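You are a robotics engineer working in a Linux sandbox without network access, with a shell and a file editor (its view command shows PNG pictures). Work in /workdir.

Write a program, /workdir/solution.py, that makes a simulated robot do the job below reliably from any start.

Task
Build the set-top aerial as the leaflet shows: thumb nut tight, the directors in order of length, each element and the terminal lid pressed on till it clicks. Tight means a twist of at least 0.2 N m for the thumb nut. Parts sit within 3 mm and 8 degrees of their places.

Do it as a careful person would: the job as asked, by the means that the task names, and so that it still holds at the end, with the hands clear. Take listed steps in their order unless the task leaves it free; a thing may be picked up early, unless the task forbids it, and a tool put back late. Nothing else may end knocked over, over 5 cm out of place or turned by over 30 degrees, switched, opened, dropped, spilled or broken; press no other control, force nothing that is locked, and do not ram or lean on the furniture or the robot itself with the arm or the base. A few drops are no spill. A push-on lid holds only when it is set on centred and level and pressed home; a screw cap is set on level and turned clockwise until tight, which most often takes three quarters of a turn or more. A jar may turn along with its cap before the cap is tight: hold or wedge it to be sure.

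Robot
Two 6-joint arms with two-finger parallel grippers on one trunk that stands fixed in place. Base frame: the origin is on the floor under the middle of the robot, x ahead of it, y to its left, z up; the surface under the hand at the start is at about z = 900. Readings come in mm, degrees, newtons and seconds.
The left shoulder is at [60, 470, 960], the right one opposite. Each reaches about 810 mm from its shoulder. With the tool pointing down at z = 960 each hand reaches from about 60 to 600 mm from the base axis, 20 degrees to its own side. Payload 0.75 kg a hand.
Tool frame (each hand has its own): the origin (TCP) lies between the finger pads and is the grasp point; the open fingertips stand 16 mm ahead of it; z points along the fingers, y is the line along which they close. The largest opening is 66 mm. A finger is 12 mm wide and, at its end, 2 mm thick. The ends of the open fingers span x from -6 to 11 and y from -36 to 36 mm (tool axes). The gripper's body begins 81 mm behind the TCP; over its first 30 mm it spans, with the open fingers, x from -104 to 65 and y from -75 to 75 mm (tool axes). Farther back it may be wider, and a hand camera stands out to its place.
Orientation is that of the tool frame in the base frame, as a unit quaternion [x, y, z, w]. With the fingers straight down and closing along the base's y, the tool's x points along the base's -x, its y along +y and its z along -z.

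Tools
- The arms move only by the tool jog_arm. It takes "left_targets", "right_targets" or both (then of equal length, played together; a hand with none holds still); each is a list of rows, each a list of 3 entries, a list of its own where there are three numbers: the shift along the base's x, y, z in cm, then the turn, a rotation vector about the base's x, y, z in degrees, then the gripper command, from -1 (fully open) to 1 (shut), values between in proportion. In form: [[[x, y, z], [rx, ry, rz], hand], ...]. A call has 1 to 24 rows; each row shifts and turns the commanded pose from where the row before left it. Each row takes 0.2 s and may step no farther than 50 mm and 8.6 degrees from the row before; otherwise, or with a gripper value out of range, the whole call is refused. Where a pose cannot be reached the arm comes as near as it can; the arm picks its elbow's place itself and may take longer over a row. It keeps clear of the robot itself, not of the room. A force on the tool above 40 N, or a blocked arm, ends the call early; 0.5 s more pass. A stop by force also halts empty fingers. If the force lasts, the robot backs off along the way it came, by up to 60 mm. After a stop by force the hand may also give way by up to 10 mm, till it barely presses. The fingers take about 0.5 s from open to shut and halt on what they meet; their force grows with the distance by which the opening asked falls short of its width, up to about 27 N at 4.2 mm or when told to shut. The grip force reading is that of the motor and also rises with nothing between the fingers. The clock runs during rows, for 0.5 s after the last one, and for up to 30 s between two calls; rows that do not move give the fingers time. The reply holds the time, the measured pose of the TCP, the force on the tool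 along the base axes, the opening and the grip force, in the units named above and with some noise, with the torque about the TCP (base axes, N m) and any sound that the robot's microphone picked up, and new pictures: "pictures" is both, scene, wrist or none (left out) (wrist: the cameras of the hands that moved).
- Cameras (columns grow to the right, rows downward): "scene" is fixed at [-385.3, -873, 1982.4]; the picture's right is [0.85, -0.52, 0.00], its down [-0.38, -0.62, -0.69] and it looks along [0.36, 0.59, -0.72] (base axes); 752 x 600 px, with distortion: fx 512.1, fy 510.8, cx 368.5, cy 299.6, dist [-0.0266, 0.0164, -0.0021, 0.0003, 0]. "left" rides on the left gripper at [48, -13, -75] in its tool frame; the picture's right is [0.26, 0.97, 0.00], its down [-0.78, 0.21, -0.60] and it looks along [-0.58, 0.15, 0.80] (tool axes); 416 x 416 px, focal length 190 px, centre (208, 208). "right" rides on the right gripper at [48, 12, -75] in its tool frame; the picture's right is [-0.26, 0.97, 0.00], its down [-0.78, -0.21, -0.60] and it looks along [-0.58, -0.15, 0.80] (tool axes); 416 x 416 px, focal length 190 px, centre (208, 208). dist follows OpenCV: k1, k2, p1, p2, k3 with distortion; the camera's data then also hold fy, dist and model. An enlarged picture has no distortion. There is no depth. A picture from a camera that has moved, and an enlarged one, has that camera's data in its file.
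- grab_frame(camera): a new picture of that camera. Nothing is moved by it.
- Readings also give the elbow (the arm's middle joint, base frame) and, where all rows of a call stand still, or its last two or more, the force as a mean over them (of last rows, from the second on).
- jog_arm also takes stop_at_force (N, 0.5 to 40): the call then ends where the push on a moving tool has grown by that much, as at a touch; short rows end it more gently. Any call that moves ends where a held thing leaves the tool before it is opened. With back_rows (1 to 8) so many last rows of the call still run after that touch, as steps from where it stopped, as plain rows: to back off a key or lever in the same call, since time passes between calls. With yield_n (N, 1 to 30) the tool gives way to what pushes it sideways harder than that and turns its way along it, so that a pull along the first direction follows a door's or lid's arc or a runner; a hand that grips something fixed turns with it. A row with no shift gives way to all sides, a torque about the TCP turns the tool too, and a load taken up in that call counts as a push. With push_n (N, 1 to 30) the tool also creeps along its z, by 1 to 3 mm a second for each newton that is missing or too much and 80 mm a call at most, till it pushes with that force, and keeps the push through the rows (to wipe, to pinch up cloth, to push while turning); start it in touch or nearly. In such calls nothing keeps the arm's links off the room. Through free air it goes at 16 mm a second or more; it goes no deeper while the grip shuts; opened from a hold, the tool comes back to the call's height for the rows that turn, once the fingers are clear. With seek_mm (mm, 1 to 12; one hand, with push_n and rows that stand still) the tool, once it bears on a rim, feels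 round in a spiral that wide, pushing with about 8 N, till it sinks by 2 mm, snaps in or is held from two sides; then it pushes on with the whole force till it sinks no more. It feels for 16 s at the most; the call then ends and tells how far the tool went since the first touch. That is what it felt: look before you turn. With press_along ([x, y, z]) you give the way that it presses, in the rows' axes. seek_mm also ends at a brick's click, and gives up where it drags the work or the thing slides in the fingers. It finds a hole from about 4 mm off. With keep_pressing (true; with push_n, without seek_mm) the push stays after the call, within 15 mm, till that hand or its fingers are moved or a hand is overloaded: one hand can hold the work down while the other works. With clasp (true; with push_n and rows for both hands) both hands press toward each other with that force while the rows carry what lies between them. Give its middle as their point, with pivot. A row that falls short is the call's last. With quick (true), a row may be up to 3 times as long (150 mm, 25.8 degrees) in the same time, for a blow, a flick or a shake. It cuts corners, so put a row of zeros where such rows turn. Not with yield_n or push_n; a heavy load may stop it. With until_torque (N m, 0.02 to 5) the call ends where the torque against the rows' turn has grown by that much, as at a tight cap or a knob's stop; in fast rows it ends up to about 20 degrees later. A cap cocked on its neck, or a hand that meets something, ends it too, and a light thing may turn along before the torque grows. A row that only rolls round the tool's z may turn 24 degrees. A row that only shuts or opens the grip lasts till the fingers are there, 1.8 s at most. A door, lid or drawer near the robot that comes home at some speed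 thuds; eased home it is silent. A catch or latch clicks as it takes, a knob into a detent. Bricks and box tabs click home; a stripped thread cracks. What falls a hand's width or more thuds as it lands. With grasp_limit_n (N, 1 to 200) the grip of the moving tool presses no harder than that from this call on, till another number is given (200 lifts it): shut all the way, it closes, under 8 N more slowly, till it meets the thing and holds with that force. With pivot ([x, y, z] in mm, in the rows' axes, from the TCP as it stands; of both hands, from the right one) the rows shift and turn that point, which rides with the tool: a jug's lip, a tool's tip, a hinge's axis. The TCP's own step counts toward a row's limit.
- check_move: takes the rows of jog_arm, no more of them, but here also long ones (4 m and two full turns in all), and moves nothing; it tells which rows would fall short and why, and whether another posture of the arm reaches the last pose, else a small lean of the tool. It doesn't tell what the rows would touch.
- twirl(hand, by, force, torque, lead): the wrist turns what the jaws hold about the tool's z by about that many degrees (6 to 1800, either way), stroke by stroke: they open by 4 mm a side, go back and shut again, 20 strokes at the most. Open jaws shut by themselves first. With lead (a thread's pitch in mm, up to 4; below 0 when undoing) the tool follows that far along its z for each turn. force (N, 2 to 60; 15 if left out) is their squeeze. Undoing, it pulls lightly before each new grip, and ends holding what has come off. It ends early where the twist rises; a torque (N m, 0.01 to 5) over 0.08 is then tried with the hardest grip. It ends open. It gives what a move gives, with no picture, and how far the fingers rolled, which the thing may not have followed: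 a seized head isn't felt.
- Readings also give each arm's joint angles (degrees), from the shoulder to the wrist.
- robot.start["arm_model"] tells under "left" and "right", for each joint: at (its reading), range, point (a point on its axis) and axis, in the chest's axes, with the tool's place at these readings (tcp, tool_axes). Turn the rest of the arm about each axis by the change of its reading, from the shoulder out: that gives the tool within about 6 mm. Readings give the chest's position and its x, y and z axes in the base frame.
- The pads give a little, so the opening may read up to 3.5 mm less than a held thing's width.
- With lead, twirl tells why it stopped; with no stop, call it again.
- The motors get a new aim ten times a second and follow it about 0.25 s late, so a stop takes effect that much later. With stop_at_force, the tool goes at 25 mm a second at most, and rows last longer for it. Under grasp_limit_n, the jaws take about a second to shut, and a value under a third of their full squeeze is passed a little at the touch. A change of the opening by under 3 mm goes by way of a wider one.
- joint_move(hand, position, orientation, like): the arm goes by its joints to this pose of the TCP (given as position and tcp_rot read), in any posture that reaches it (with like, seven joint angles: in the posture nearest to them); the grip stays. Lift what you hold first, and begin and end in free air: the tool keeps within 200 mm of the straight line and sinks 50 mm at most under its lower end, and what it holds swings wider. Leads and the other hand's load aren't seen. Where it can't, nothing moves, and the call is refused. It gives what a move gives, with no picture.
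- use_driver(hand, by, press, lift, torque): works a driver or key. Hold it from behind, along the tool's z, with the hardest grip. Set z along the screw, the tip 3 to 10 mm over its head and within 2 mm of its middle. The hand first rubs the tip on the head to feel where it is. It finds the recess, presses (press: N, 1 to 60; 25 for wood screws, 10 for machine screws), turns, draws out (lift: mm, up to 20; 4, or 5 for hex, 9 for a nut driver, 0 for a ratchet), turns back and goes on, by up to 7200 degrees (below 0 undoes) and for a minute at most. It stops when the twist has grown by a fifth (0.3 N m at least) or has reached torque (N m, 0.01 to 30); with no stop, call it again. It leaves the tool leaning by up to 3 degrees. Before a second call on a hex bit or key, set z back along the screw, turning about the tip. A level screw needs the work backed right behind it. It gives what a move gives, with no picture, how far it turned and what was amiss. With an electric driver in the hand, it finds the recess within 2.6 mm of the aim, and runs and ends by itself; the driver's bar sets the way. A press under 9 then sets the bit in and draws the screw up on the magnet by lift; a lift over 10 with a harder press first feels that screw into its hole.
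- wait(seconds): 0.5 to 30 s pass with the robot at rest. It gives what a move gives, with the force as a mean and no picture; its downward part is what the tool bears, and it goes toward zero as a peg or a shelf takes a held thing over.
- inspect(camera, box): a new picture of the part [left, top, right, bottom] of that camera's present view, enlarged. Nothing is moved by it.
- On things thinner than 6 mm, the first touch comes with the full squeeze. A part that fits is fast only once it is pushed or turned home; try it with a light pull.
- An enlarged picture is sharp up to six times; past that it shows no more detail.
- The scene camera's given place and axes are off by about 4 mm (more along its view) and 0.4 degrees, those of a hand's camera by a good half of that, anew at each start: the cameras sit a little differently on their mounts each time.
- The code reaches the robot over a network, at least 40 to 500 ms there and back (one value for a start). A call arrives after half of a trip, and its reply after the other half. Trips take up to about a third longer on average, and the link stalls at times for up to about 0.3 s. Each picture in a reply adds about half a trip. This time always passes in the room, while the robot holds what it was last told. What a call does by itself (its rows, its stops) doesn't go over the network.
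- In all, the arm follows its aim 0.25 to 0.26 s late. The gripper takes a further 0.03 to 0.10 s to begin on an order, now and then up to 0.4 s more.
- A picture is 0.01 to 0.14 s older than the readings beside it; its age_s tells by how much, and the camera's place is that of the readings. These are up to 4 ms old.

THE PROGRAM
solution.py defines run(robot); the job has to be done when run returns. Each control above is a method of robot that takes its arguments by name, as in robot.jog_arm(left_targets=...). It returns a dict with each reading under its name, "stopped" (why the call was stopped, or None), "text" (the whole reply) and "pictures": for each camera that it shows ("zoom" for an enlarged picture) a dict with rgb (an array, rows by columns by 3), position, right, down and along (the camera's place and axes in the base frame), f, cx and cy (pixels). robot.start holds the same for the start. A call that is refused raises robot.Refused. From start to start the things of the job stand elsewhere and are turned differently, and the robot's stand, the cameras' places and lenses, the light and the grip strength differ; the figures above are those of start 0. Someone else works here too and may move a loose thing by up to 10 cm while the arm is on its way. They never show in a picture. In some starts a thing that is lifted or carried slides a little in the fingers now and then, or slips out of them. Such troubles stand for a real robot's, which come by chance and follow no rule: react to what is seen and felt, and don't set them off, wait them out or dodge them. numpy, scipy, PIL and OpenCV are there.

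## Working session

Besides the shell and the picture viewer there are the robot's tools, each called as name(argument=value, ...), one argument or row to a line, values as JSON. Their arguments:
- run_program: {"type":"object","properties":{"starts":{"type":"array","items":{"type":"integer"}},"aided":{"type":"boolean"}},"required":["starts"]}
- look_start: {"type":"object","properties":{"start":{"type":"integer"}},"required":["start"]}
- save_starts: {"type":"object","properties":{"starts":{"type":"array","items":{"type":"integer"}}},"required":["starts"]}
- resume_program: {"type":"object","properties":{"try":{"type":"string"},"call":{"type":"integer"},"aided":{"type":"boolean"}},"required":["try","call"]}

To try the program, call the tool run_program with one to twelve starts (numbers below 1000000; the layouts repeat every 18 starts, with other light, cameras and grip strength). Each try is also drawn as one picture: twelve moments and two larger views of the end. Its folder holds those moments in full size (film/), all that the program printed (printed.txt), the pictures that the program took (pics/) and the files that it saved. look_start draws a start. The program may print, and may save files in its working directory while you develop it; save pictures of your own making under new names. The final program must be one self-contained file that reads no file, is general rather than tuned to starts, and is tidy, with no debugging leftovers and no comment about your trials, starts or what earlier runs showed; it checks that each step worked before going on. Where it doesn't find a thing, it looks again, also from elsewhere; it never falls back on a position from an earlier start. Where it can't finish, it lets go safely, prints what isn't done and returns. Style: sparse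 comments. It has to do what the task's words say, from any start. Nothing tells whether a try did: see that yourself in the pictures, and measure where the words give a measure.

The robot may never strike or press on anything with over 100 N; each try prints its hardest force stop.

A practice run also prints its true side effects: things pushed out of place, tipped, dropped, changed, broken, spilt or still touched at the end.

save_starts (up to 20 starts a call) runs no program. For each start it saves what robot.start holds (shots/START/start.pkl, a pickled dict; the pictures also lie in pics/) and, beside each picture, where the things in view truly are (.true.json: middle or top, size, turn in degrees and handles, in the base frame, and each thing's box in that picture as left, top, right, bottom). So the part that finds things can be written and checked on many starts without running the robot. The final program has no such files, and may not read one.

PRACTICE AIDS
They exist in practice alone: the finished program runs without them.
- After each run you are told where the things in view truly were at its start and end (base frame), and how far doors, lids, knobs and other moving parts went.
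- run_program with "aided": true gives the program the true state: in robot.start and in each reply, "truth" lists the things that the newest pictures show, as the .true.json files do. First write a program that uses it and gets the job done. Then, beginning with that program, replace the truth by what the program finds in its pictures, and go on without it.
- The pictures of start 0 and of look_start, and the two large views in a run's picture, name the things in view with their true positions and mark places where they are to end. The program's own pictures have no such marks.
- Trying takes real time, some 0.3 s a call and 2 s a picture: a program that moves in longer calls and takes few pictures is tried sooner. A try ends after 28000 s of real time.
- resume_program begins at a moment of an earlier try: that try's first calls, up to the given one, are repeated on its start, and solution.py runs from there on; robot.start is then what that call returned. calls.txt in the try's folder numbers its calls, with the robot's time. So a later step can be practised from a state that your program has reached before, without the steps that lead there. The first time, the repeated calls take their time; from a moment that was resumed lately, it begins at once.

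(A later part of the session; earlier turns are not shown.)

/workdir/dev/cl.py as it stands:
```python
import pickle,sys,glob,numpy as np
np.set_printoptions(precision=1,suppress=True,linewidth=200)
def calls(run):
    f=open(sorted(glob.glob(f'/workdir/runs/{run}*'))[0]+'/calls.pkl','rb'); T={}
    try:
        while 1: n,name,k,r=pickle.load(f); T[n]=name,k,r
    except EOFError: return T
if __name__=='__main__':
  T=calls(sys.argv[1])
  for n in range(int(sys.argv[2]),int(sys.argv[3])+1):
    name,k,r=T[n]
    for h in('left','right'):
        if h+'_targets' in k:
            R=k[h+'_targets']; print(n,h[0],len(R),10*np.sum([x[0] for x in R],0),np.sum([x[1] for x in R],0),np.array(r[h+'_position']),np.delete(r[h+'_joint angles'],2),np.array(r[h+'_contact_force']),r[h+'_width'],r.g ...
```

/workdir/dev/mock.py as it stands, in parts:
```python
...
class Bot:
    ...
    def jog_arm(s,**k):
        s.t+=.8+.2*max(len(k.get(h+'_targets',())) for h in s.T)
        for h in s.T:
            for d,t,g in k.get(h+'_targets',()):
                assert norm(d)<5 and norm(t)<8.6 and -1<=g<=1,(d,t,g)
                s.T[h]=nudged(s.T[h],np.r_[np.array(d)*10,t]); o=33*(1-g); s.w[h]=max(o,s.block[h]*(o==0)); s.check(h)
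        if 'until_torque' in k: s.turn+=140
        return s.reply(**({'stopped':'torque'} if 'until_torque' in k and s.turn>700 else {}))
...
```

```bash
cd /workdir/dev; cat > t_nut3.py <<'E'
from cl import *
for run in sys.argv[1:]:
    T=calls(run); Y={}
    W=[n for n in T if T[n][0]=='wait']
    print(run)
    for n,(name,k,r) in T.items():
        new=False
        for t in r.get('truth') or (): Y[t['name']]=t; new|=t['name']=='thumb nut'
        if 'until_torque' in k: h='right' if 'right_targets' in k else 'left'
        if W[0]-4<n<W[-1]+5 and name!='inspect' and not(name=='wait' and T[n+1][0]=='wait'):
            print(n,r['time'],name[0],'T'*('until_torque' in k),'S'*bool(r['stopped']),(Y['thumb nut']['yaw']-Y['mast']['yaw'])%360,Y['mast']['yaw'],'*'*new,r[h+'_joint angles'][-1],'M',r[h+'_moment'][2],'F',r[h+'_contact_force'][2],'z',r[h+'_position'][2],'w',r[h+'_width'],r[h+'_gripper_force'])
E
python t_nut3.py 034_start212 034_start1800 034_start201; for r in ../runs/035*; do n=$(grep -n wait $r/calls.txt | head -1 | cut -d: -f1); echo $r $(sed -n "$((n-22)),$((n))p" $r/calls.txt | awk 'NR>1{printf "%s%.1f ", substr($4,1,1), $2-p} {p=$2}'); done
```

```text
034_start212
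605 1365.7 j T  253.0 88.0 * -9.4 M 0.09 F -0.1 z 1047.8 w 23.1 22.0
606 1370.0 j T S 129.0 89.0 * 118.6 M 0.04 F -5.8 z 1047.4 w 23.2 21.9
607 1371.3 j   129.0 89.0 * 118.6 M -0.03 F 10.8 z 1047.2 w 23.2 22.3
610 1374.8 w   129.0 89.0 * 118.6 M 0.03 F 10.3 z 1047.1 w 23.2 21.8
611 1375.6 j   129.0 86.0 * 125.1 M 0.24 F 13.5 z 1046.5 w 23.3 21.7
614 1379.1 w   128.0 86.0 * 125.6 M 0.18 F 11.4 z 1046.4 w 23.3 22.1
615 1380.0 j   128.0 86.0 * 133.0 M 0.21 F 6.7 z 1046.4 w 23.6 22.6
618 1383.4 w   127.0 86.0 * 133.5 M 0.16 F 4.3 z 1046.6 w 23.6 22.2
619 1384.3 j   127.0 88.0 * 141.9 M 0.08 F 3.3 z 1046.2 w 19.0 21.6
620 1385.5 j   127.0 88.0 * 142.1 M -0.02 F 6.6 z 1046.3 w 18.5 21.6
621 1386.8 j   127.0 88.0 * 142.1 M 0.04 F -0.9 z 1046.4 w 40.4 0.1
622 1388.1 j   127.0 88.0 * 141.5 M -0.01 F -2.8 z 1054.7 w 40.4 0.1
623 1393.5 j   127.0 88.0 * 20.6 M 0.03 F -0.1 z 1060.3 w 40.4 0.1
624 1399.1 j   127.0 88.0 * -138.5 M -0.01 F 4.3 z 1056.8 w 40.4 0.1
625 1401.0 j   127.0 88.0 * -148.3 M -0.01 F -5.7 z 1054.6 w 40.4 0.1
626 1402.3 j   127.0 88.0 * -149.0 M -0.03 F 4.1 z 1053.3 w 40.4 0.1
627 1403.3 j   127.0 88.0 * -148.9 M 0.0 F 2.8 z 1044.9 w 40.4 0.1
628 1404.6 j   127.0 88.0 * -148.7 M -0.06 F 6.6 z 1044.6 w 23.2 22.1
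629 1405.7 j T S 122.0 90.0 * -145.2 M -0.11 F -1.2 z 1044.6 w 23.3 22.3
630 1406.9 j   122.0 90.0 * -145.3 M -0.01 F 6.4 z 1044.5 w 23.2 22.4
633 1410.4 w   122.0 90.0 * -145.4 M 0.0 F 5.7 z 1044.4 w 23.2 21.9
634 1411.3 j   122.0 86.0 * -140.1 M 0.34 F -2.1 z 1044.3 w 23.3 21.7
637 1414.7 w   121.0 86.0 * -139.3 M 0.17 F -1.7 z 1044.3 w 23.3 22.2
638 1415.6 j   119.0 86.0 * -131.9 M 0.34 F 0.1 z 1044.3 w 23.7 22.1
641 1419.0 w   119.0 86.0 * -131.4 M 0.23 F 1.8 z 1044.4 w 23.6 21.9
642 1419.9 j   119.0 86.0 * -124.9 M 0.24 F 2.2 z 1044.1 w 24.2 21.8
645 1423.4 w   118.0 86.0 * -124.5 M 0.18 F 2.6 z 1044.1 w 24.1 22.4
646 1424.2 j   117.0 86.0 * -117.7 M 0.42 F -3.4 z 1044.4 w 23.7 21.8
649 1427.7 w   116.0 86.0 * -116.6 M 0.24 F -3.3 z 1044.4 w 23.8 21.8
650 1428.5 j   114.0 85.0 * -113.2 M 0.47 F 7.7 z 1044.4 w 23.8 22.1
653 1432.0 w   113.0 86.0 * -111.2 M 0.16 F 7.7 z 1044.3 w 23.5 22.6
654 1432.9 j   113.0 86.0 * -104.6 M 0.21 F 3.6 z 1044.3 w 22.2 21.9
657 1436.3 w   113.0 86.0 * -104.5 M 0.17 F 2.9 z 1044.4 w 22.2 22.0
658 1437.2 j   113.0 86.0 * -97.1 M 0.19 F 1.8 z 1044.6 w 22.1 22.2
661 1440.7 w   113.0 86.0 * -97.0 M 0.19 F 3.2 z 1044.7 w 21.5 22.1
662 1441.5 j   110.0 86.0 * -91.0 M 0.48 F -0.1 z 1044.4 w 21.1 22.2
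663 1442.8 j   111.0 86.0 * -91.7 M 0.1 F -10.4 z 1044.6 w 21.2 22.2
664 1444.0 j   110.0 88.0 * -91.8 M 0.05 F -4.4 z 1048.8 w 41.4 0.1
665 1445.1 j   110.0 88.0 * -91.8 M 0.04 F -4.8 z 1062.9 w 41.4 0.1
666 1446.2 j   110.0 88.0 * -90.8 M 0.0 F 3.2 z 1058.1 w 41.4 0.1
667 1449.5 j   110.0 88.0 * -149.0 M 0.0 F 3.4 z 1055.6 w 41.4 0.0
670 1451.9 j   110.0 88.0 * -148.8 M 0.04 F 4.5 z 1045.4 w 41.4 0.1
671 1453.2 j   110.0 88.0 * -148.8 M 0.01 F 3.2 z 1045.5 w 24.7 21.7
672 1454.6 j T S 110.0 89.0 * -130.6 M -0.1 F 0.1 z 1045.6 w 23.8 22.0
673 1455.9 j   110.0 89.0 * -131.6 M -0.03 F 13.0 z 1043.7 w 23.7 22.1
676 1459.3 w   111.0 88.0 * -131.6 M 0.04 F 12.7 z 1043.4 w 23.7 22.2
677 1460.2 j   110.0 86.0 * -125.2 M 0.25 F 11.3 z 1041.4 w 23.8 22.3
680 1463.7 w   110.0 86.0 * -124.6 M 0.16 F 11.4 z 1041.3 w 23.8 22.3
681 1464.5 j   110.0 86.0 * -117.1 M 0.24 F 12.1 z 1040.3 w 23.0 22.4
684 1468.0 w   110.0 86.0 * -116.4 M 0.18 F 13.1 z 1040.1 w 22.9 22.7
685 1468.9 j   109.0 88.0 * -108.2 M 0.05 F 10.4 z 1038.6 w 17.2 22.1
686 1470.2 j   109.0 88.0 * -108.9 M -0.05 F 8.8 z 1038.4 w 17.2 22.0
687 1471.5 j   109.0 88.0 * -109.2 M 0.0 F 4.0 z 1038.3 w 40.9 0.1
688 1473.1 j   109.0 88.0 * -108.7 M -0.01 F -4.6 z 1047.7 w 40.9 0.0
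689 1474.1 j   109.0 88.0 * -108.3 M 0.03 F -4.2 z 1058.0 w 40.9 0.0
690 1476.8 j   109.0 88.0 * -148.2 M -0.04 F 4.3 z 1059.5 w 40.9 0.1
691 1478.1 j   109.0 88.0 * -148.7 M -0.02 F 3.8 z 1041.1 w 40.9 0.1
692 1478.9 j   109.0 88.0 * -148.7 M -0.06 F -2.7 z 1042.5 w 40.9 0.1
693 1479.8 j   109.0 88.0 * -149.3 M -0.05 F 2.2 z 1049.8 w 40.9 0.1
694 1481.1 j   110.0 88.0 * -149.3 M 0.01 F 0.1 z 1050.6 w 23.8 22.5
695 1482.5 j T S 109.0 88.0 * -133.4 M 0.0 F 3.3 z 1051.4 w 0.0 11.5
696 1483.7 j   109.0 88.0 * -133.5 M 0.02 F 11.1 z 1046.2 w 0.0 11.9
697 1485.0 j   109.0 88.0 * -133.5 M -0.01 F 3.3 z 1045.9 w 0.0 11.9
698 1486.3 j   110.0 88.0 * -133.6 M 0.03 F 2.7 z 1042.4 w 41.3 0.1
699 1487.5 j   110.0 88.0 * -133.1 M -0.04 F -5.1 z 1051.3 w 41.3 0.1
700 1488.6 j   110.0 88.0 * -133.1 M -0.02 F -3.0 z 1058.2 w 41.3 0.2
701 1490.2 j   110.0 88.0 * -148.9 M -0.01 F 4.6 z 1051.0 w 41.3 0.1
702 1491.3 j   110.0 88.0 * -148.5 M -0.02 F 4.0 z 1041.2 w 41.3 0.0
703 1492.2 j   110.0 88.0 * -148.5 M -0.01 F -4.5 z 1043.6 w 41.3 0.1
704 1493.0 j   110.0 88.0 * -149.3 M -0.04 F -3.9 z 1047.6 w 41.3 0.1
705 1494.3 j   110.0 88.0 * -149.3 M -0.03 F 0.6 z 1047.6 w 24.9 22.1
706 1495.9 j T S 109.0 88.0 * -131.6 M 0.03 F 0.6 z 1048.4 w 23.2 22.1
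707 1497.1 j   109.0 88.0 * -131.6 M 0.03 F 15.5 z 1047.7 w 23.2 22.2
710 1500.6 w   110.0 87.0 * -131.6 M 0.07 F 13.8 z 1047.4 w 23.2 22.5
711 1501.4 j   109.0 86.0 * -125.3 M 0.21 F 7.8 z 1046.6 w 23.5 22.6
714 1504.9 w   109.0 86.0 * -125.0 M 0.2 F 8.5 z 1046.5 w 23.5 21.5
715 1505.8 j   109.0 86.0 * -117.4 M 0.23 F 8.7 z 1045.7 w 24.3 22.1
718 1509.2 w   109.0 86.0 * -117.0 M 0.21 F 10.5 z 1045.6 w 24.2 22.2
719 1510.1 j   109.0 88.0 * -108.1 M 0.06 F 4.4 z 1044.6 w 22.3 21.8
722 1513.5 w   109.0 88.0 * -108.0 M 0.06 F 5.7 z 1044.5 w 22.2 21.7
723 1514.4 j   109.0 87.0 * -100.7 M 0.1 F 9.6 z 1044.5 w 21.1 22.3
724 1515.7 j   109.0 87.0 * -100.7 M 0.05 F 3.7 z 1044.5 w 21.1 22.2
725 1516.9 j   109.0 88.0 * -100.7 M 0.05 F -0.2 z 1044.5 w 41.3 0.0
726 1518.2 j   109.0 88.0 * -99.9 M -0.03 F -5.5 z 1051.0 w 41.3 0.0
727 1519.0 j   109.0 88.0 * -100.4 M 0.01 F -5.5 z 1055.5 w 41.3 0.1
728 1521.9 j   109.0 88.0 * -148.2 M -0.01 F 2.0 z 1058.5 w 41.3 0.1
731 1524.4 j   109.0 88.0 * -148.9 M -0.03 F 4.4 z 1047.1 w 41.3 0.0
732 1525.3 j   109.0 88.0 * -148.9 M 0.0 F 4.5 z 1042.8 w 41.3 0.0
733 1526.6 j   109.0 88.0 * -148.8 M 0.0 F -0.4 z 1042.6 w 24.9 21.9
734 1528.1 j T S 108.0 88.0 * -131.3 M 0.02 F 4.9 z 1042.5 w 23.2 22.3
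735 1529.4 j   108.0 88.0 * -131.4 M 0.01 F 13.9 z 1042.3 w 23.2 21.9
738 1532.8 w   109.0 87.0 * -131.4 M 0.02 F 14.1 z 1042.2 w 23.2 22.1
739 1533.7 j   109.0 86.0 * -124.7 M 0.15 F 9.3 z 1038.3 w 23.7 22.4
740 1534.9 j   108.0 86.0 * -124.8 M -0.06 F 0.2 z 1038.4 w 23.6 21.7
741 1536.0 j   109.0 87.0 * -124.8 M -0.01 F -1.9 z 1038.5 w 40.5 0.1
742 1537.5 j   108.0 88.0 * -124.8 M 0.05 F -4.9 z 1049.2 w 40.5 0.0
743 1538.5 j   108.0 88.0 * -124.5 M 0.02 F -2.9 z 1058.1 w 40.5 0.0
744 1540.6 j   108.0 88.0 * -148.7 M -0.03 F 4.3 z 1053.8 w 40.5 0.1
745 1541.7 j   108.0 88.0 * -148.8 M 0.0 F 4.9 z 1046.0 w 40.5 0.0
746 1543.1 j   108.0 88.0 * -148.9 M -0.02 F 0.3 z 1045.5 w 24.9 21.8
747 1544.8 j T S 108.0 88.0 * -129.9 M 0.01 F -0.2 z 1046.8 w 23.4 21.7
748 1546.1 j   108.0 88.0 * -129.9 M 0.0 F 11.8 z 1045.5 w 23.4 22.1
751 1549.5 w   108.0 88.0 * -129.9 M 0.02 F 12.4 z 1045.4 w 23.4 21.7
752 1550.4 j   108.0 86.0 * -123.5 M 0.25 F 9.4 z 1043.9 w 23.8 22.2
755 1553.9 w   108.0 86.0 * -123.2 M 0.2 F 9.8 z 1043.9 w 23.8 21.8
756 1554.7 j   107.0 86.0 * -115.1 M 0.22 F 6.3 z 1040.3 w 24.4 21.7
759 1558.2 w   107.0 86.0 * -114.9 M 0.2 F 5.6 z 1040.2 w 24.8 21.8
760 1559.1 j   107.0 88.0 * -106.4 M 0.06 F 5.3 z 1039.4 w 24.1 22.1
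761 1560.3 j   108.0 87.0 * -106.2 M 0.04 F -0.4 z 1039.2 w 24.1 21.9
762 1561.6 j   107.0 88.0 * -106.2 M -0.01 F 0.1 z 1038.9 w 41.2 0.0
763 1562.8 j   107.0 88.0 * -105.9 M 0.01 F -5.3 z 1048.2 w 41.2 0.1
764 1563.9 j   107.0 88.0 * -105.9 M 0.07 F 0.7 z 1053.8 w 41.2 0.0
765 1566.6 j   107.0 88.0 * -148.5 M -0.03 F -0.8 z 1060.3 w 41.2 0.0
766 1568.2 j   107.0 88.0 * -148.6 M -0.01 F 2.4 z 1044.9 w 41.2 0.0
767 1569.5 j   107.0 88.0 * -148.6 M -0.03 F -0.2 z 1045.2 w 24.9 22.5
768 1571.2 j T S 107.0 88.0 * -129.7 M -0.01 F 6.8 z 1045.1 w 23.0 22.2
769 1572.4 j   107.0 88.0 * -129.8 M 0.04 F 14.3 z 1044.8 w 23.0 21.8
772 1575.9 w   108.0 87.0 * -129.8 M 0.04 F 14.3 z 1044.7 w 23.0 21.3
773 1576.7 j   107.0 86.0 * -123.9 M 0.29 F 13.6 z 1042.8 w 23.4 21.8
776 1580.2 w   107.0 86.0 * -123.5 M 0.21 F 14.0 z 1042.8 w 23.5 22.0
777 1581.1 j   107.0 86.0 * -115.5 M 0.24 F 7.2 z 1040.2 w 24.1 21.6
780 1584.5 w   106.0 86.0 * -115.2 M 0.23 F 7.9 z 1040.1 w 24.0 21.7
781 1585.4 j   107.0 86.0 * -107.2 M 0.16 F 13.1 z 1040.0 w 23.9 21.8
784 1588.8 w   106.0 86.0 * -107.0 M 0.12 F 11.7 z 1039.9 w 23.9 21.7
785 1589.7 j   106.0 87.0 * -98.7 M 0.13 F 15.4 z 1039.9 w 22.7 22.2
788 1593.2 w   106.0 87.0 * -98.6 M 0.08 F 12.7 z 1039.9 w 22.7 21.7
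789 1594.0 j   106.0 87.0 * -91.6 M 0.17 F 14.3 z 1040.0 w 22.1 22.1
792 1597.5 w   106.0 87.0 * -91.3 M 0.14 F 12.4 z 1040.0 w 22.1 22.0
793 1598.3 j   106.0 86.0 * -85.2 M 0.47 F 15.1 z 1039.8 w 21.7 21.6
794 1599.6 j   106.0 87.0 * -86.1 M 0.14 F -0.8 z 1039.8 w 21.7 22.3
795 1600.9 j   106.0 88.0 * -85.4 M 0.01 F 0.7 z 1039.6 w 41.0 0.1
796 1602.3 j   106.0 88.0 * -84.8 M -0.01 F -5.4 z 1048.1 w 41.0 0.0
797 1603.4 j   106.0 88.0 * -84.4 M 0.0 F -4.3 z 1058.8 w 41.0 0.2
798 1606.9 j   106.0 88.0 * -148.7 M -0.02 F 2.9 z 1056.4 w 41.0 0.1
801 1609.3 j   106.0 88.0 * -148.6 M 0.02 F 4.1 z 1044.2 w 41.0 0.1
802 1610.5 j   106.0 88.0 * -148.6 M 0.03 F 4.4 z 1043.9 w 25.0 22.4
803 1612.3 j T S 106.0 87.0 * -128.2 M 0.01 F 5.9 z 1044.0 w 23.2 21.9
804 1613.6 j   106.0 87.0 * -128.2 M -0.01 F 11.8 z 1043.6 w 23.2 22.3
807 1617.0 w   106.0 87.0 * -128.2 M 0.01 F 13.2 z 1043.6 w 23.2 22.3
808 1617.9 j   106.0 86.0 * -121.8 M 0.16 F 8.4 z 1039.9 w 23.8 22.3
811 1621.3 w   106.0 86.0 * -121.8 M 0.16 F 9.8 z 1039.8 w 23.6 22.7
812 1622.2 j   103.0 86.0 * -113.9 M 0.16 F 7.5 z 1038.2 w 23.9 22.1
813 1623.7 j   102.0 87.0 * -114.3 M 0.0 F 1.8 z 1038.4 w 23.9 22.0
814 1624.9 j   102.0 88.0 * -114.4 M -0.01 F 1.7 z 1038.4 w 40.9 0.1
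815 1626.4 j   102.0 88.0 * -114.2 M 0.02 F -4.9 z 1047.9 w 40.9 0.1
816 1627.5 j   102.0 88.0 * -114.2 M 0.01 F -4.0 z 1057.2 w 40.9 0.0
817 1628.7 j   102.0 88.0 * -114.2 M -0.07 F -3.5 z 1059.5 w 57.1 0.1
818 1630.0 j   102.0 88.0 * -114.5 M -0.02 F -5.7 z 1085.2 w 57.1 0.0
819 1634.7 j   102.0 88.0 * -114.5 M -0.02 F -5.7 z 1085.7 w 57.1 0.1
821 1640.0 j   102.0 88.0 * -58.9 M 0.04 F 2.7 z 1174.0 w 57.1 0.0
824 1644.0 j   102.0 88.0 * -58.9 M -0.01 F 3.1 z 1173.7 w 57.1 0.0
826 1648.2 j   102.0 88.0 * -58.9 M 0.01 F 2.3 z 1173.0 w 57.1 0.1
828 1650.6 j   102.0 88.0 * -58.3 M 0.02 F -5.6 z 1266.1 w 57.1 0.0
830 1656.6 j   102.0 88.0 * -148.8 M 0.01 F -5.2 z 1060.4 w 41.0 0.2
832 1662.4 j   102.0 88.0 * -148.8 M -0.01 F -2.2 z 1060.5 w 41.0 0.2
833 1663.5 j   102.0 88.0 * -148.8 M 0.02 F -2.6 z 1060.5 w 41.0 0.1
835 1665.6 j   102.0 88.0 * -148.7 M 0.03 F 4.3 z 1045.2 w 41.0 0.1
836 1666.8 j   102.0 88.0 * -148.9 M 0.03 F 0.4 z 1044.6 w 25.0 22.0
837 1668.6 j T S 102.0 89.0 * -127.7 M -0.05 F 0.6 z 1044.6 w 22.9 22.2
838 1669.9 j   102.0 89.0 * -128.1 M -0.01 F 10.4 z 1041.0 w 23.4 21.7
841 1673.3 w   102.0 89.0 * -128.1 M -0.01 F 9.5 z 1040.9 w 23.1 22.0
842 1674.2 j   102.0 87.0 * -121.1 M 0.1 F 5.2 z 1038.8 w 23.4 21.7
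845 1677.7 w   102.0 87.0 * -120.8 M 0.08 F 6.3 z 1038.8 w 23.3 22.2
846 1678.6 j   101.0 87.0 * -113.0 M 0.11 F 14.9 z 1038.1 w 22.8 22.2
847 1679.9 j   100.0 88.0 * -113.5 M 0.02 F 7.4 z 1038.3 w 22.8 22.3
848 1681.2 j   101.0 88.0 * -113.6 M -0.03 F 2.8 z 1038.1 w 41.0 0.0
849 1682.6 j   101.0 88.0 * -113.7 M 0.0 F -5.4 z 1048.4 w 41.0 0.0
850 1683.7 j   101.0 88.0 * -113.1 M -0.02 F 4.7 z 1053.5 w 41.0 0.1
851 1686.2 j   101.0 88.0 * -148.3 M -0.04 F 2.3 z 1057.3 w 41.0 0.0
852 1687.4 j   101.0 88.0 * -148.6 M -0.03 F 4.3 z 1043.6 w 41.0 0.0
853 1688.7 j   101.0 88.0 * -149.1 M 0.02 F 0.2 z 1043.6 w 25.1 22.0
854 1690.3 j T S 101.0 88.0 * -129.5 M -0.01 F 0.4 z 1044.0 w 23.2 22.0
855 1691.6 j   101.0 88.0 * -129.6 M 0.0 F 10.9 z 1043.1 w 22.7 22.5
858 1695.1 w   101.0 88.0 * -129.6 M 0.0 F 11.6 z 1043.0 w 22.7 22.1
859 1695.9 j   101.0 86.0 * -122.8 M 0.16 F 18.9 z 1042.9 w 22.3 22.2
862 1699.4 w   101.0 86.0 * -122.4 M 0.11 F 18.6 z 1042.8 w 22.3 22.0
863 1700.2 j   102.0 88.0 * -113.8 M -0.02 F 5.5 z 1038.3 w 0.2 4.1
864 1701.1 j  S 102.0 88.0 * -113.8 M 0.04 F 4.1 z 1036.3 w 0.2 13.6
865 1702.3 j   102.0 88.0 * -114.0 M 0.06 F -4.7 z 1037.7 w 40.7 0.1
866 1704.0 j   102.0 88.0 * -111.9 M 0.04 F -5.0 z 1053.8 w 41.1 0.0
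867 1706.5 j   102.0 88.0 * -148.7 M -0.01 F 3.8 z 1054.8 w 41.1 0.0
868 1707.7 j   102.0 88.0 * -148.9 M 0.0 F 4.8 z 1043.6 w 41.1 0.1
869 1709.0 j   102.0 88.0 * -148.8 M 0.02 F 0.1 z 1043.7 w 24.8 22.4
870 1711.0 j T S 102.0 90.0 * -123.9 M -0.09 F 0.4 z 1043.8 w 23.2 22.2
871 1712.2 j   102.0 89.0 * -124.5 M -0.01 F 7.1 z 1042.1 w 23.3 22.0
874 1715.7 w   102.0 89.0 * -124.5 M 0.02 F 10.7 z 1041.9 w 23.3 22.1
875 1716.6 j   102.0 86.0 * -118.2 M 0.15 F 15.0 z 1040.9 w 23.5 21.3
878 1720.0 w   102.0 86.0 * -117.9 M 0.14 F 15.3 z 1040.7 w 23.4 22.1
879 1720.9 j   102.0 86.0 * -110.1 M 0.18 F 8.0 z 1039.7 w 22.8 21.9
882 1724.3 w   102.0 86.0 * -109.8 M 0.16 F 8.1 z 1039.6 w 22.8 21.8
883 1725.2 j   102.0 88.0 * -101.4 M 0.03 F 14.5 z 1038.6 w 18.7 21.7
884 1726.5 j   102.0 88.0 * -102.0 M -0.03 F -0.2 z 1038.5 w 18.4 22.2
885 1727.7 j   102.0 88.0 * -102.1 M 0.01 F -2.2 z 1038.1 w 41.2 0.1
886 1729.2 j   102.0 88.0 * -101.4 M 0.0 F -5.5 z 1047.4 w 41.2 0.1
887 1730.4 j   102.0 88.0 * -101.2 M -0.01 F 5.4 z 1054.9 w 41.2 0.1
888 1733.2 j   102.0 88.0 * -148.5 M -0.04 F 0.4 z 1054.9 w 41.2 0.0
890 1735.8 j   102.0 88.0 * -148.5 M -0.03 F 1.8 z 1055.4 w 41.2 0.0
892 1737.7 j   102.0 88.0 * -148.6 M -0.01 F 4.0 z 1044.9 w 41.2 0.0
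893 1738.9 j   102.0 88.0 * -148.8 M -0.01 F 0.4 z 1045.1 w 25.1 21.6
894 1740.1 j T S 102.0 90.0 * -141.5 M -0.25 F -0.6 z 1045.0 w 24.2 21.8
895 1741.4 j   102.0 90.0 * -142.0 M -0.11 F 11.0 z 1044.5 w 24.2 22.1
898 1744.8 w   102.0 90.0 * -142.1 M -0.07 F 12.6 z 1044.4 w 24.2 21.9
899 1745.7 j   102.0 90.0 * -135.2 M 0.06 F 11.9 z 1041.3 w 23.2 21.9
902 1749.1 w   103.0 89.0 * -135.0 M 0.0 F 13.1 z 1041.3 w 23.2 22.0
903 1750.0 j   102.0 87.0 * -127.6 M 0.13 F 8.8 z 1040.3 w 23.2 21.5
906 1753.5 w   102.0 87.0 * -127.1 M 0.03 F 8.8 z 1040.3 w 23.0 22.0
907 1754.3 j   100.0 86.0 * -120.1 M 0.17 F 14.2 z 1038.0 w 23.0 21.8
908 1755.6 j   100.0 87.0 * -121.4 M -0.02 F 7.7 z 1038.2 w 23.0 21.2
909 1756.8 j   100.0 87.0 * -121.5 M 0.01 F 7.6 z 1038.0 w 41.5 0.6
910 1758.1 j   100.0 88.0 * -122.6 M -0.05 F -4.9 z 1047.1 w 41.1 0.1
911 1759.2 j   100.0 88.0 * -121.4 M 0.03 F -4.2 z 1054.7 w 41.1 0.0
912 1761.2 j   100.0 88.0 * -148.2 M 0.0 F 2.5 z 1056.7 w 41.1 0.1
913 1762.5 j   100.0 88.0 * -148.6 M -0.03 F 3.9 z 1044.9 w 41.1 0.0
914 1763.8 j   100.0 88.0 * -148.6 M -0.03 F 4.2 z 1044.7 w 25.0 21.7
915 1764.9 j T S 100.0 90.0 * -142.6 M -0.2 F 0.4 z 1044.6 w 24.8 22.7
916 1766.3 j   100.0 90.0 * -143.2 M -0.04 F 8.2 z 1040.1 w 25.1 21.8
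919 1769.7 w   100.0 90.0 * -143.2 M -0.05 F 11.3 z 1040.2 w 24.7 22.2
< truncated lines 219-309 >
298 687.8 w   24.0 -118.0 * 119.7 M -0.02 F 8.7 z 1044.8 w 22.9 21.9
299 688.7 j   23.0 -121.0 * 125.5 M 0.3 F 15.4 z 1044.2 w 23.4 22.3
302 692.3 w   22.0 -121.0 * 126.5 M 0.22 F 14.8 z 1044.2 w 23.3 22.0
303 693.2 j   17.0 -121.0 * 131.7 M 0.35 F 12.0 z 1044.1 w 23.4 22.4
306 696.8 w   16.0 -121.0 * 132.5 M 0.23 F 13.0 z 1044.0 w 23.4 22.2
307 697.7 j   16.0 -121.0 * 138.5 M 0.24 F 11.8 z 1043.2 w 24.4 22.4
310 701.3 w   16.0 -121.0 * 139.4 M 0.19 F 10.6 z 1042.9 w 24.4 22.2
311 702.2 j   15.0 -121.0 * 146.7 M 0.2 F 6.8 z 1041.8 w 24.8 21.4
314 705.8 w   15.0 -121.0 * 147.1 M 0.19 F 7.0 z 1041.7 w 24.8 22.4
315 706.8 j   15.0 -121.0 * 154.7 M 0.22 F 14.6 z 1040.3 w 23.8 22.1
318 710.4 w   15.0 -121.0 * 155.4 M 0.15 F 12.3 z 1040.2 w 23.9 21.9
319 711.3 j   14.0 -120.0 * 163.4 M 0.16 F 10.6 z 1040.2 w 22.5 22.2
322 714.9 w   13.0 -119.0 * 163.5 M 0.09 F 9.2 z 1040.2 w 22.5 22.3
323 716.0 j   14.0 -120.0 * 170.6 M 0.23 F 10.8 z 1040.4 w 22.6 22.0
326 719.6 w   13.0 -119.0 * 171.0 M 0.17 F 8.1 z 1040.4 w 22.6 21.7
327 720.9 j   13.0 -119.0 * 170.5 M 0.0 F 0.7 z 1040.4 w 22.6 22.7
328 722.2 j   14.0 -119.0 * 170.5 M 0.0 F 1.0 z 1040.1 w 40.5 0.0
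329 723.7 j   14.0 -119.0 * 170.0 M -0.03 F -4.4 z 1049.7 w 40.5 0.0
330 724.8 j   14.0 -119.0 * 170.4 M 0.04 F -3.7 z 1058.3 w 40.5 0.0
331 730.3 j   14.0 -119.0 * 58.1 M 0.0 F -0.4 z 1062.8 w 40.5 0.1
332 735.9 j   14.0 -119.0 * -116.2 M -0.02 F 1.2 z 1056.2 w 40.5 0.1
333 739.0 j   14.0 -119.0 * -149.3 M -0.01 F -1.9 z 1053.6 w 40.5 0.1
334 740.1 j   14.0 -119.0 * -150.2 M -0.02 F 4.7 z 1049.4 w 40.5 0.1
335 741.0 j   14.0 -119.0 * -150.1 M 0.01 F 3.1 z 1041.7 w 40.5 0.1
336 741.9 j   14.0 -119.0 * -149.7 M 0.03 F -5.2 z 1048.1 w 40.5 0.0
337 743.2 j   13.0 -117.0 * -149.5 M -0.04 F -0.1 z 1048.1 w 23.5 21.7
338 744.6 j T S 13.0 -117.0 * -136.6 M -0.05 F 2.2 z 1048.1 w 23.4 21.8
339 745.9 j   13.0 -117.0 * -137.1 M 0.0 F 11.4 z 1047.8 w 23.4 21.5
342 749.5 w   14.0 -118.0 * -137.1 M -0.02 F 11.3 z 1047.6 w 23.4 21.8
343 750.4 j   13.0 -121.0 * -130.8 M 0.25 F 2.9 z 1047.5 w 23.5 22.9
346 754.0 w   13.0 -121.0 * -130.4 M 0.17 F 6.3 z 1047.4 w 23.5 22.6
347 754.9 j   13.0 -119.0 * -121.1 M 0.03 F 4.4 z 1047.1 w 20.2 22.4
348 756.2 j   13.0 -119.0 * -121.3 M 0.03 F -6.9 z 1047.3 w 20.1 21.8
349 757.5 j   13.0 -119.0 * -121.5 M -0.02 F 3.0 z 1046.7 w 41.0 0.0
350 758.6 j   13.0 -119.0 * -121.4 M 0.02 F -5.1 z 1058.8 w 41.0 0.0
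351 760.9 j   13.0 -119.0 * -149.7 M -0.03 F 0.0 z 1058.6 w 41.0 0.1
354 763.4 j   13.0 -119.0 * -150.1 M 0.02 F 3.3 z 1045.8 w 41.0 0.2
355 764.6 j   12.0 -117.0 * -150.1 M -0.07 F 1.5 z 1045.8 w 24.0 21.9
356 766.0 j T S 13.0 -118.0 * -136.6 M -0.04 F -0.1 z 1046.4 w 23.4 22.0
357 767.4 j   13.0 -119.0 * -137.2 M 0.0 F 9.4 z 1042.0 w 23.2 21.9
360 771.0 w   12.0 -119.0 * -137.2 M 0.01 F 10.3 z 1041.9 w 23.1 22.0
361 771.9 j   13.0 -121.0 * -130.8 M 0.26 F 10.5 z 1041.3 w 23.7 21.7
364 775.5 w   12.0 -121.0 * -130.2 M 0.12 F 12.8 z 1041.0 w 23.7 22.3
365 776.4 j   12.0 -121.0 * -122.5 M 0.21 F 5.1 z 1038.8 w 24.2 21.6
366 777.7 j   12.0 -120.0 * -123.1 M 0.01 F 0.4 z 1038.8 w 24.1 21.5
367 779.5 j   13.0 -120.0 * -123.1 M -0.04 F 3.4 z 1038.4 w 41.7 0.1
368 781.0 j   12.0 -119.0 * -122.9 M 0.0 F -4.9 z 1047.4 w 41.0 0.0
369 782.1 j   12.0 -119.0 * -122.8 M -0.05 F -2.5 z 1057.9 w 41.0 0.1
370 784.2 j   12.0 -119.0 * -149.9 M 0.02 F 1.0 z 1057.2 w 41.0 0.0
371 785.5 j   12.0 -119.0 * -150.1 M -0.08 F 4.9 z 1045.0 w 41.0 0.0
372 786.8 j   12.0 -118.0 * -150.2 M -0.05 F 2.9 z 1044.9 w 24.2 21.8
373 788.2 j T S 12.0 -117.0 * -136.4 M 0.0 F 1.6 z 1044.6 w 23.4 22.0
374 789.5 j   12.0 -117.0 * -137.1 M 0.06 F 11.3 z 1043.6 w 23.4 21.6
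377 793.1 w   12.0 -118.0 * -137.1 M -0.01 F 11.5 z 1043.0 w 23.3 22.1
378 794.0 j   12.0 -121.0 * -130.3 M 0.17 F 13.0 z 1040.7 w 23.8 22.4
381 797.5 w   12.0 -121.0 * -129.9 M 0.15 F 10.7 z 1040.4 w 23.4 21.6
382 798.5 j   12.0 -121.0 * -122.8 M 0.17 F 7.0 z 1038.8 w 24.3 21.7
383 799.8 j   11.0 -120.0 * -123.2 M -0.03 F -1.0 z 1038.9 w 24.3 22.0
384 801.3 j   12.0 -120.0 * -123.3 M -0.02 F 0.6 z 1038.9 w 41.4 0.1
385 802.8 j   12.0 -119.0 * -123.3 M 0.03 F -3.3 z 1049.1 w 41.4 0.0
386 803.9 j   12.0 -119.0 * -122.9 M 0.02 F 1.9 z 1056.0 w 41.4 0.0
387 806.0 j   12.0 -119.0 * -149.6 M 0.03 F 2.1 z 1058.2 w 41.4 0.1
388 807.6 j   12.0 -119.0 * -150.2 M 0.04 F 3.8 z 1045.3 w 41.4 0.0
389 809.0 j   12.0 -119.0 * -150.2 M 0.02 F 0.4 z 1045.7 w 24.6 22.1
390 810.5 j T S 12.0 -118.0 * -135.5 M -0.07 F -0.2 z 1046.2 w 23.3 21.8
391 812.0 j   12.0 -119.0 * -135.8 M 0.02 F 11.3 z 1043.7 w 23.2 22.2
394 815.6 w   12.0 -119.0 * -135.8 M 0.04 F 14.2 z 1043.5 w 23.2 21.6
395 816.5 j   12.0 -121.0 * -129.5 M 0.21 F 11.6 z 1042.2 w 23.9 22.3
398 820.1 w   11.0 -121.0 * -129.1 M 0.13 F 9.6 z 1041.9 w 23.9 22.1
399 821.0 j   11.0 -121.0 * -121.5 M 0.23 F 7.4 z 1039.4 w 24.2 22.1
400 822.3 j   11.0 -120.0 * -121.9 M 0.01 F 4.9 z 1039.4 w 24.1 22.0
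401 824.0 j   11.0 -120.0 * -122.0 M 0.01 F 2.5 z 1038.9 w 41.0 0.1
402 825.5 j   11.0 -119.0 * -122.1 M 0.03 F -4.5 z 1047.6 w 41.0 0.0
403 826.6 j   11.0 -119.0 * -121.5 M 0.03 F -1.9 z 1058.6 w 41.0 0.0
404 828.9 j   11.0 -119.0 * -149.8 M -0.03 F -2.4 z 1056.8 w 41.0 0.1
407 831.6 j   11.0 -119.0 * -150.3 M -0.03 F 4.3 z 1046.0 w 41.0 0.0
408 832.9 j   11.0 -118.0 * -149.9 M 0.0 F 0.5 z 1045.7 w 24.2 22.0
409 834.4 j T S 11.0 -118.0 * -135.1 M -0.03 F 2.9 z 1045.5 w 23.4 22.1
410 835.7 j   11.0 -119.0 * -135.5 M 0.04 F 8.3 z 1041.0 w 23.6 22.1
413 839.2 w   11.0 -119.0 * -135.4 M 0.05 F 10.5 z 1040.9 w 23.2 22.0
414 840.3 j   11.0 -121.0 * -128.9 M 0.24 F 8.9 z 1039.0 w 23.5 21.7
415 841.6 j   11.0 -120.0 * -129.1 M 0.01 F 0.3 z 1039.0 w 23.5 22.5
416 843.4 j   11.0 -120.0 * -129.3 M 0.0 F 2.8 z 1038.9 w 40.4 0.2
417 845.0 j   11.0 -119.0 * -129.2 M 0.02 F -3.6 z 1047.9 w 40.4 0.0
418 846.2 j   11.0 -119.0 * -129.0 M 0.05 F 2.6 z 1060.3 w 40.4 0.0
419 848.1 j   11.0 -119.0 * -149.7 M -0.01 F 1.2 z 1056.2 w 40.4 0.1
420 849.4 j   11.0 -119.0 * -149.9 M -0.05 F 4.1 z 1044.2 w 40.4 0.0
421 850.7 j   11.0 -118.0 * -149.8 M -0.04 F -0.4 z 1044.2 w 24.2 21.4
422 852.1 j T S 11.0 -119.0 * -135.0 M -0.03 F 7.0 z 1043.6 w 23.1 22.6
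423 853.4 j   11.0 -119.0 * -135.6 M 0.03 F 9.6 z 1042.5 w 23.6 22.0
426 857.0 w   11.0 -119.0 * -135.5 M 0.02 F 11.3 z 1041.0 w 23.3 21.8
427 857.9 j   11.0 -121.0 * -129.1 M 0.24 F 11.0 z 1039.6 w 23.7 22.7
428 859.2 j   10.0 -120.0 * -129.8 M 0.04 F 6.4 z 1039.6 w 23.2 21.7
429 861.0 j   11.0 -120.0 * -130.0 M -0.04 F 3.8 z 1039.5 w 40.2 0.0
430 862.3 j   11.0 -120.0 * -130.1 M -0.02 F -4.3 z 1049.2 w 40.2 0.0
431 863.4 j   11.0 -120.0 * -130.1 M 0.0 F 3.4 z 1056.6 w 40.2 0.0
432 865.3 j   11.0 -120.0 * -149.8 M -0.04 F -2.7 z 1058.0 w 40.2 0.0
433 866.6 j   11.0 -120.0 * -150.2 M -0.02 F 3.8 z 1045.1 w 40.2 0.0
434 867.9 j   11.0 -119.0 * -150.2 M -0.01 F 3.0 z 1044.6 w 24.2 21.7
435 869.3 j T S 10.0 -118.0 * -135.2 M -0.04 F 7.2 z 1044.9 w 23.3 21.9
436 870.6 j   11.0 -119.0 * -135.3 M 0.03 F 15.2 z 1044.0 w 23.3 22.1
439 874.2 w   11.0 -119.0 * -135.3 M 0.0 F 11.7 z 1043.5 w 23.2 22.0
440 875.1 j   11.0 -121.0 * -128.7 M 0.2 F 10.9 z 1040.7 w 23.7 22.4
443 878.7 w   11.0 -121.0 * -128.4 M 0.13 F 10.6 z 1040.4 w 23.6 22.2
444 879.6 j   11.0 -121.0 * -121.0 M 0.21 F 9.0 z 1039.5 w 24.2 22.5
445 880.9 j   11.0 -121.0 * -121.1 M 0.03 F 1.8 z 1039.5 w 24.2 21.9
446 882.6 j   10.0 -119.0 * -121.2 M -0.01 F 2.0 z 1039.6 w 41.1 0.1
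447 883.9 j   10.0 -119.0 * -121.0 M 0.0 F -3.5 z 1048.5 w 41.1 0.0
448 885.0 j   10.0 -119.0 * -120.9 M 0.01 F -2.5 z 1058.2 w 41.1 0.1
449 887.3 j   10.0 -119.0 * -149.9 M 0.0 F -1.0 z 1056.4 w 41.1 0.0
452 890.0 j   10.0 -119.0 * -150.2 M -0.04 F 3.3 z 1045.4 w 41.1 0.2
453 891.3 j   10.0 -118.0 * -150.1 M -0.04 F 0.2 z 1045.4 w 24.2 22.4
454 892.7 j T S 10.0 -117.0 * -135.0 M -0.04 F 2.7 z 1045.2 w 23.3 21.8
455 894.0 j   10.0 -118.0 * -135.2 M 0.05 F 9.8 z 1042.7 w 23.3 22.1
458 897.6 w   10.0 -119.0 * -135.2 M 0.04 F 9.6 z 1041.8 w 23.2 22.1
459 898.5 j   11.0 -121.0 * -129.0 M 0.21 F 8.4 z 1040.8 w 23.3 22.1
462 902.0 w   10.0 -121.0 * -128.2 M 0.19 F 9.8 z 1040.6 w 23.3 21.6
463 903.0 j   10.0 -121.0 * -120.6 M 0.2 F 7.1 z 1039.2 w 24.0 21.8
464 904.3 j   9.0 -120.0 * -120.7 M 0.06 F 6.1 z 1039.2 w 24.0 22.4
465 905.8 j   10.0 -120.0 * -121.1 M -0.01 F 2.7 z 1039.3 w 41.2 0.1
466 907.1 j   10.0 -120.0 * -121.0 M 0.0 F -5.0 z 1049.5 w 41.2 0.1
467 908.2 j   10.0 -120.0 * -120.8 M 0.01 F 4.2 z 1057.5 w 41.2 0.1
468 909.5 j   10.0 -120.0 * -120.8 M -0.02 F -1.3 z 1057.8 w 56.9 0.1
469 911.0 j   10.0 -120.0 * -120.6 M 0.0 F -5.3 z 1092.2 w 56.9 0.0
470 917.1 j   10.0 -120.0 * -120.5 M -0.02 F -3.0 z 1092.3 w 56.9 0.0
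471 919.2 j   10.0 -120.0 * -120.5 M -0.01 F -2.7 z 1092.2 w 56.9 0.0
473 925.6 j   10.0 -120.0 * 5.2 M 0.02 F 3.5 z 1166.3 w 56.9 0.0
474 926.5 j   10.0 -120.0 * 5.5 M -0.03 F 4.4 z 1165.1 w 56.9 0.1
478 932.0 j   10.0 -120.0 * -33.8 M -0.01 F -4.2 z 1254.6 w 56.9 0.1
480 934.3 j   10.0 -120.0 * -34.0 M -0.02 F -3.4 z 1255.0 w 56.9 0.0
482 940.6 j   10.0 -120.0 * -149.9 M -0.01 F -5.5 z 1062.4 w 40.9 0.0
484 946.6 j   10.0 -120.0 * -149.9 M 0.02 F -3.5 z 1062.7 w 40.9 0.0
485 948.1 j   10.0 -120.0 * -149.9 M 0.05 F -1.4 z 1062.6 w 40.9 0.0
487 950.3 j   10.0 -120.0 * -150.0 M 0.0 F 3.7 z 1045.6 w 40.9 0.0
488 951.6 j   10.0 -120.0 * -150.0 M 0.04 F 0.1 z 1045.7 w 24.9 22.2
489 953.1 j T S 10.0 -118.0 * -132.5 M -0.03 F -0.8 z 1046.2 w 23.2 22.1
490 954.4 j   10.0 -119.0 * -133.0 M 0.01 F 8.2 z 1042.7 w 23.5 21.8
493 958.0 w   9.0 -119.0 * -133.0 M 0.0 F 9.4 z 1042.3 w 23.2 21.8
494 958.9 j   10.0 -121.0 * -126.5 M 0.19 F 5.9 z 1040.2 w 23.5 22.0
497 962.5 w   10.0 -121.0 * -126.0 M 0.17 F 10.8 z 1040.1 w 23.5 22.3
498 963.4 j   10.0 -121.0 * -118.5 M 0.2 F 6.1 z 1039.7 w 22.9 21.9
501 966.9 w   9.0 -121.0 * -118.1 M 0.11 F 9.3 z 1039.6 w 22.9 22.2
502 967.8 j   9.0 -119.0 * -109.3 M 0.09 F 5.1 z 1037.7 w 15.0 21.7
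503 969.1 j   9.0 -119.0 * -109.4 M -0.01 F 2.9 z 1037.6 w 14.7 21.9
504 970.9 j   9.0 -119.0 * -109.5 M 0.02 F 0.5 z 1037.8 w 40.6 0.0
505 972.4 j   9.0 -119.0 * -108.6 M 0.02 F -3.2 z 1055.2 w 40.6 0.0
506 975.1 j   9.0 -119.0 * -149.2 M 0.0 F 4.9 z 1049.4 w 40.6 0.0
507 976.1 j   9.0 -119.0 * -150.1 M -0.03 F 4.2 z 1044.0 w 40.6 0.0
508 977.5 j   9.0 -119.0 * -150.1 M -0.01 F 3.1 z 1043.9 w 24.7 22.0
509 979.0 j T S 8.0 -118.0 * -132.0 M -0.01 F 1.7 z 1045.9 w 23.6 22.3
510 980.3 j   9.0 -119.0 * -132.1 M 0.03 F 9.9 z 1043.6 w 23.6 21.8
513 983.9 w   8.0 -119.0 * -132.1 M 0.0 F 10.5 z 1043.4 w 23.5 21.8
514 984.8 j   8.0 -121.0 * -125.3 M 0.17 F 6.5 z 1040.7 w 24.2 21.7
517 988.3 w   8.0 -121.0 * -125.1 M 0.17 F 6.7 z 1040.6 w 23.5 21.6
518 989.2 j   8.0 -121.0 * -118.0 M 0.23 F 5.9 z 1039.8 w 24.3 21.8
521 992.8 w   8.0 -121.0 * -117.8 M 0.19 F 5.9 z 1039.7 w 24.3 21.1
522 993.7 j   8.0 -121.0 * -109.9 M 0.2 F 16.2 z 1039.9 w 24.0 21.8
525 997.3 w   7.0 -121.0 * -109.4 M 0.14 F 13.8 z 1039.9 w 24.0 22.2
526 998.2 j   7.0 -120.0 * -100.7 M 0.07 F 5.7 z 1039.6 w 22.6 22.0
529 1001.8 w   7.0 -120.0 * -100.7 M 0.09 F 4.9 z 1039.6 w 22.6 21.6
530 1002.7 j   7.0 -120.0 * -93.9 M 0.18 F 14.7 z 1039.8 w 22.6 22.8
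533 1006.3 w   7.0 -120.0 * -93.4 M 0.1 F 9.1 z 1039.8 w 22.5 22.5
534 1007.2 j   7.0 -121.0 * -87.6 M 0.49 F 11.8 z 1039.8 w 22.2 21.6
537 1010.8 w   6.0 -121.0 * -86.5 M 0.3 F 11.8 z 1039.9 w 22.2 21.7
538 1011.7 j   5.0 -121.0 * -83.7 M 0.53 F 12.4 z 1039.8 w 22.2 21.4
541 1015.3 w   5.0 -121.0 * -82.7 M 0.31 F 12.0 z 1039.8 w 22.1 21.5
542 1016.7 j   4.0 -120.0 * -83.0 M 0.08 F 2.3 z 1039.8 w 22.1 21.7
543 1018.4 j   5.0 -119.0 * -83.3 M 0.01 F 4.0 z 1038.6 w 41.3 0.2
544 1020.3 j   5.0 -119.0 * -82.5 M 0.01 F -5.8 z 1060.6 w 41.3 0.1
545 1021.4 j   5.0 -119.0 * -82.0 M 0.0 F 0.4 z 1069.4 w 41.3 0.0
034_start201
446 1060.5 j T  268.0 74.0 * -11.8 M 0.03 F 10.4 z 1047.9 w 23.0 32.8
447 1064.4 j T S 161.0 75.0 * 97.0 M -0.05 F -5.6 z 1047.6 w 23.0 32.6
448 1065.9 j   161.0 75.0 * 96.6 M -0.04 F 1.3 z 1047.1 w 23.0 32.7
451 1069.8 w   161.0 75.0 * 96.6 M 0.01 F 1.0 z 1047.0 w 22.7 32.8
452 1070.8 j   158.0 72.0 * 102.8 M 0.25 F 2.1 z 1047.0 w 22.7 33.0
455 1074.7 w   158.0 72.0 * 103.5 M 0.07 F 3.1 z 1046.9 w 22.7 32.9
456 1075.7 j   152.0 72.0 * 110.3 M 0.38 F 2.1 z 1046.8 w 22.9 32.7
459 1079.5 w   152.0 72.0 * 111.1 M 0.2 F 3.5 z 1046.8 w 22.9 33.0
460 1080.5 j   148.0 72.0 * 116.9 M 0.4 F 2.4 z 1046.8 w 23.0 33.3
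463 1084.4 w   147.0 72.0 * 117.8 M 0.22 F 2.1 z 1046.7 w 23.0 33.1
464 1085.5 j   146.0 72.0 * 121.1 M 0.39 F 2.1 z 1046.6 w 23.1 33.4
467 1089.4 w   145.0 72.0 * 122.0 M 0.27 F 11.0 z 1046.6 w 23.1 32.7
468 1090.4 j   144.0 72.0 * 125.4 M 0.35 F 1.9 z 1046.7 w 23.6 32.8
471 1094.3 w   144.0 72.0 * 126.1 M 0.24 F 2.4 z 1046.7 w 23.6 33.1
472 1095.3 j   143.0 72.0 * 130.5 M 0.32 F 6.8 z 1046.7 w 23.5 32.7
475 1099.2 w   143.0 72.0 * 131.1 M 0.21 F 6.5 z 1046.7 w 23.5 33.1
476 1100.2 j   143.0 72.0 * 136.9 M 0.29 F 7.1 z 1046.5 w 23.0 32.3
479 1104.0 w   142.0 72.0 * 137.5 M 0.2 F 6.6 z 1046.5 w 23.0 32.9
480 1105.0 j   139.0 72.0 * 141.4 M 0.55 F 13.7 z 1046.4 w 23.0 33.5
483 1108.9 w   138.0 72.0 * 142.6 M 0.34 F 11.4 z 1046.6 w 23.0 33.1
484 1110.3 j   137.0 73.0 * 142.1 M 0.04 F 6.6 z 1046.8 w 23.0 33.0
485 1111.7 j   138.0 74.0 * 142.3 M 0.0 F -1.2 z 1046.9 w 41.2 0.1
486 1113.3 j   138.0 74.0 * 141.7 M 0.0 F -4.3 z 1073.6 w 41.2 0.1
487 1118.3 j   138.0 74.0 * 141.7 M -0.02 F -3.2 z 1073.8 w 41.2 0.1
../runs/035_start1812 j4.9 j4.2 j1.3 j1.1 j5.6 j5.7 j1.6 j1.1 j1.0 j1.3 j4.1 j4.2 j1.3 j1.4 j5.8 j5.5 j1.5 j1.4 j1.3 j1.5 j1.3 w1.3
../runs/035_start1813 j1.0 j5.5 j5.4 j1.4 i0.1 i0.3 j1.8 j1.2 j4.0 j4.0 j1.3 j1.0 j5.5 j5.4 j1.5 j1.4 j0.8 j1.2 j4.1 j3.8 j1.2 w1.1
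../runs/035_start1814 j1.3 j5.6 j5.6 j1.8 i0.3 i0.5 j1.7 j1.0 j1.4 j4.3 j4.2 j1.4 j1.6 j5.7 j5.6 j1.8 j1.4 j1.3 j4.2 j4.2 j1.5 w1.3
../runs/035_start1815 j1.2 j5.7 j5.4 j1.4 i0.1 i0.3 j1.7 j1.2 j4.4 j4.1 j1.3 j1.0 j5.4 j5.4 j1.7 j1.0 j1.0 j1.3 j4.5 j4.0 j1.2 w1.1
../runs/035_start1816 j1.1 j1.1 j5.4 j5.3 j1.6 j1.2 j0.7 j1.2 j3.9 j4.0 j1.2 j1.1 j5.4 j5.4 j1.3 j1.2 j0.7 j0.8 j1.2 j1.3 j1.4 w1.0
../runs/035_start1817 j1.6 j5.9 j5.7 j2.0 i0.5 j3.0 i0.5 j2.2 j1.6 j5.3 j4.3 j1.6 j1.6 j5.8 j5.8 j1.7 j1.6 j1.6 j5.1 j4.9 j1.7 w1.5
../runs/035_start1818 j1.1 j5.4 j5.3 j1.4 i0.0 i0.2 j1.4 j1.2 j3.9 j4.0 j1.1 j1.0 j5.4 j5.5 j1.4 j0.9 j1.0 j1.1 j4.5 j4.1 j1.1 w1.1
../runs/035_start1819 j4.0 j1.2 j1.2 j5.4 j5.4 j1.6 j1.2 j0.8 j1.2 j4.0 j4.0 j1.1 j1.2 j5.5 j5.4 j1.4 j1.2 j0.8 j1.3 j1.2 j1.2 w1.1
../runs/035_start1820 j5.8 j5.5 j1.6 i0.2 i0.5 j1.8 j0.9 j1.5 j4.3 j4.2 j2.2 j1.4 j5.7 j5.6 j1.5 j1.4 j1.0 j1.4 j4.2 j3.9 j1.4 w1.2
../runs/035_start1821 j5.7 j5.5 j1.6 i0.2 i0.5 j1.9 j1.0 j1.0 j1.4 j4.2 j4.2 j1.6 j1.0 j5.8 j5.6 j1.8 j1.4 j1.4 j4.3 j4.3 j1.3 w1.3
../runs/035_start1822 j1.2 j5.5 j5.4 j1.6 i0.2 i0.2 j1.8 j1.2 j6.5 j4.0 j1.2 j1.2 j5.5 j5.4 j1.7 j1.2 j0.8 j1.3 j4.0 j4.1 j1.2 w1.2
../runs/035_start1823 j1.2 j5.4 j5.5 j1.4 i0.1 i0.3 j1.8 j0.8 j1.3 j4.0 j4.0 j1.2 j1.3 j5.4 j5.4 j1.7 j1.2 j1.2 j4.1 j3.6 j1.3 w1.1
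```

```bash
cd /workdir; cat > solution.py <<'E'
def run(robot):
    def show(r):
        y={t['name']:t['yaw'] for t in (r.get('truth') or robot.grab_frame(camera='left').get('truth'))}
        print(r['time'],y.get('thumb nut'),y.get('mast'),r['right_joint angles'][-1],'M',r['right_moment'][2],'F',r['right_contact_force'][2],'z',r['right_position'][2],'w',r['right_width'],r.get('heard') or '')
    robot.grab_frame(camera='left')
    show(robot.start)
    for i in range(16 if robot.start['time']<1200 else 3):
        show(robot.jog_arm(right_targets=[[[0,0,0],[0,0,-5],1]]))
        show(robot.wait(seconds=2))
E
```

```text
(no output)
```

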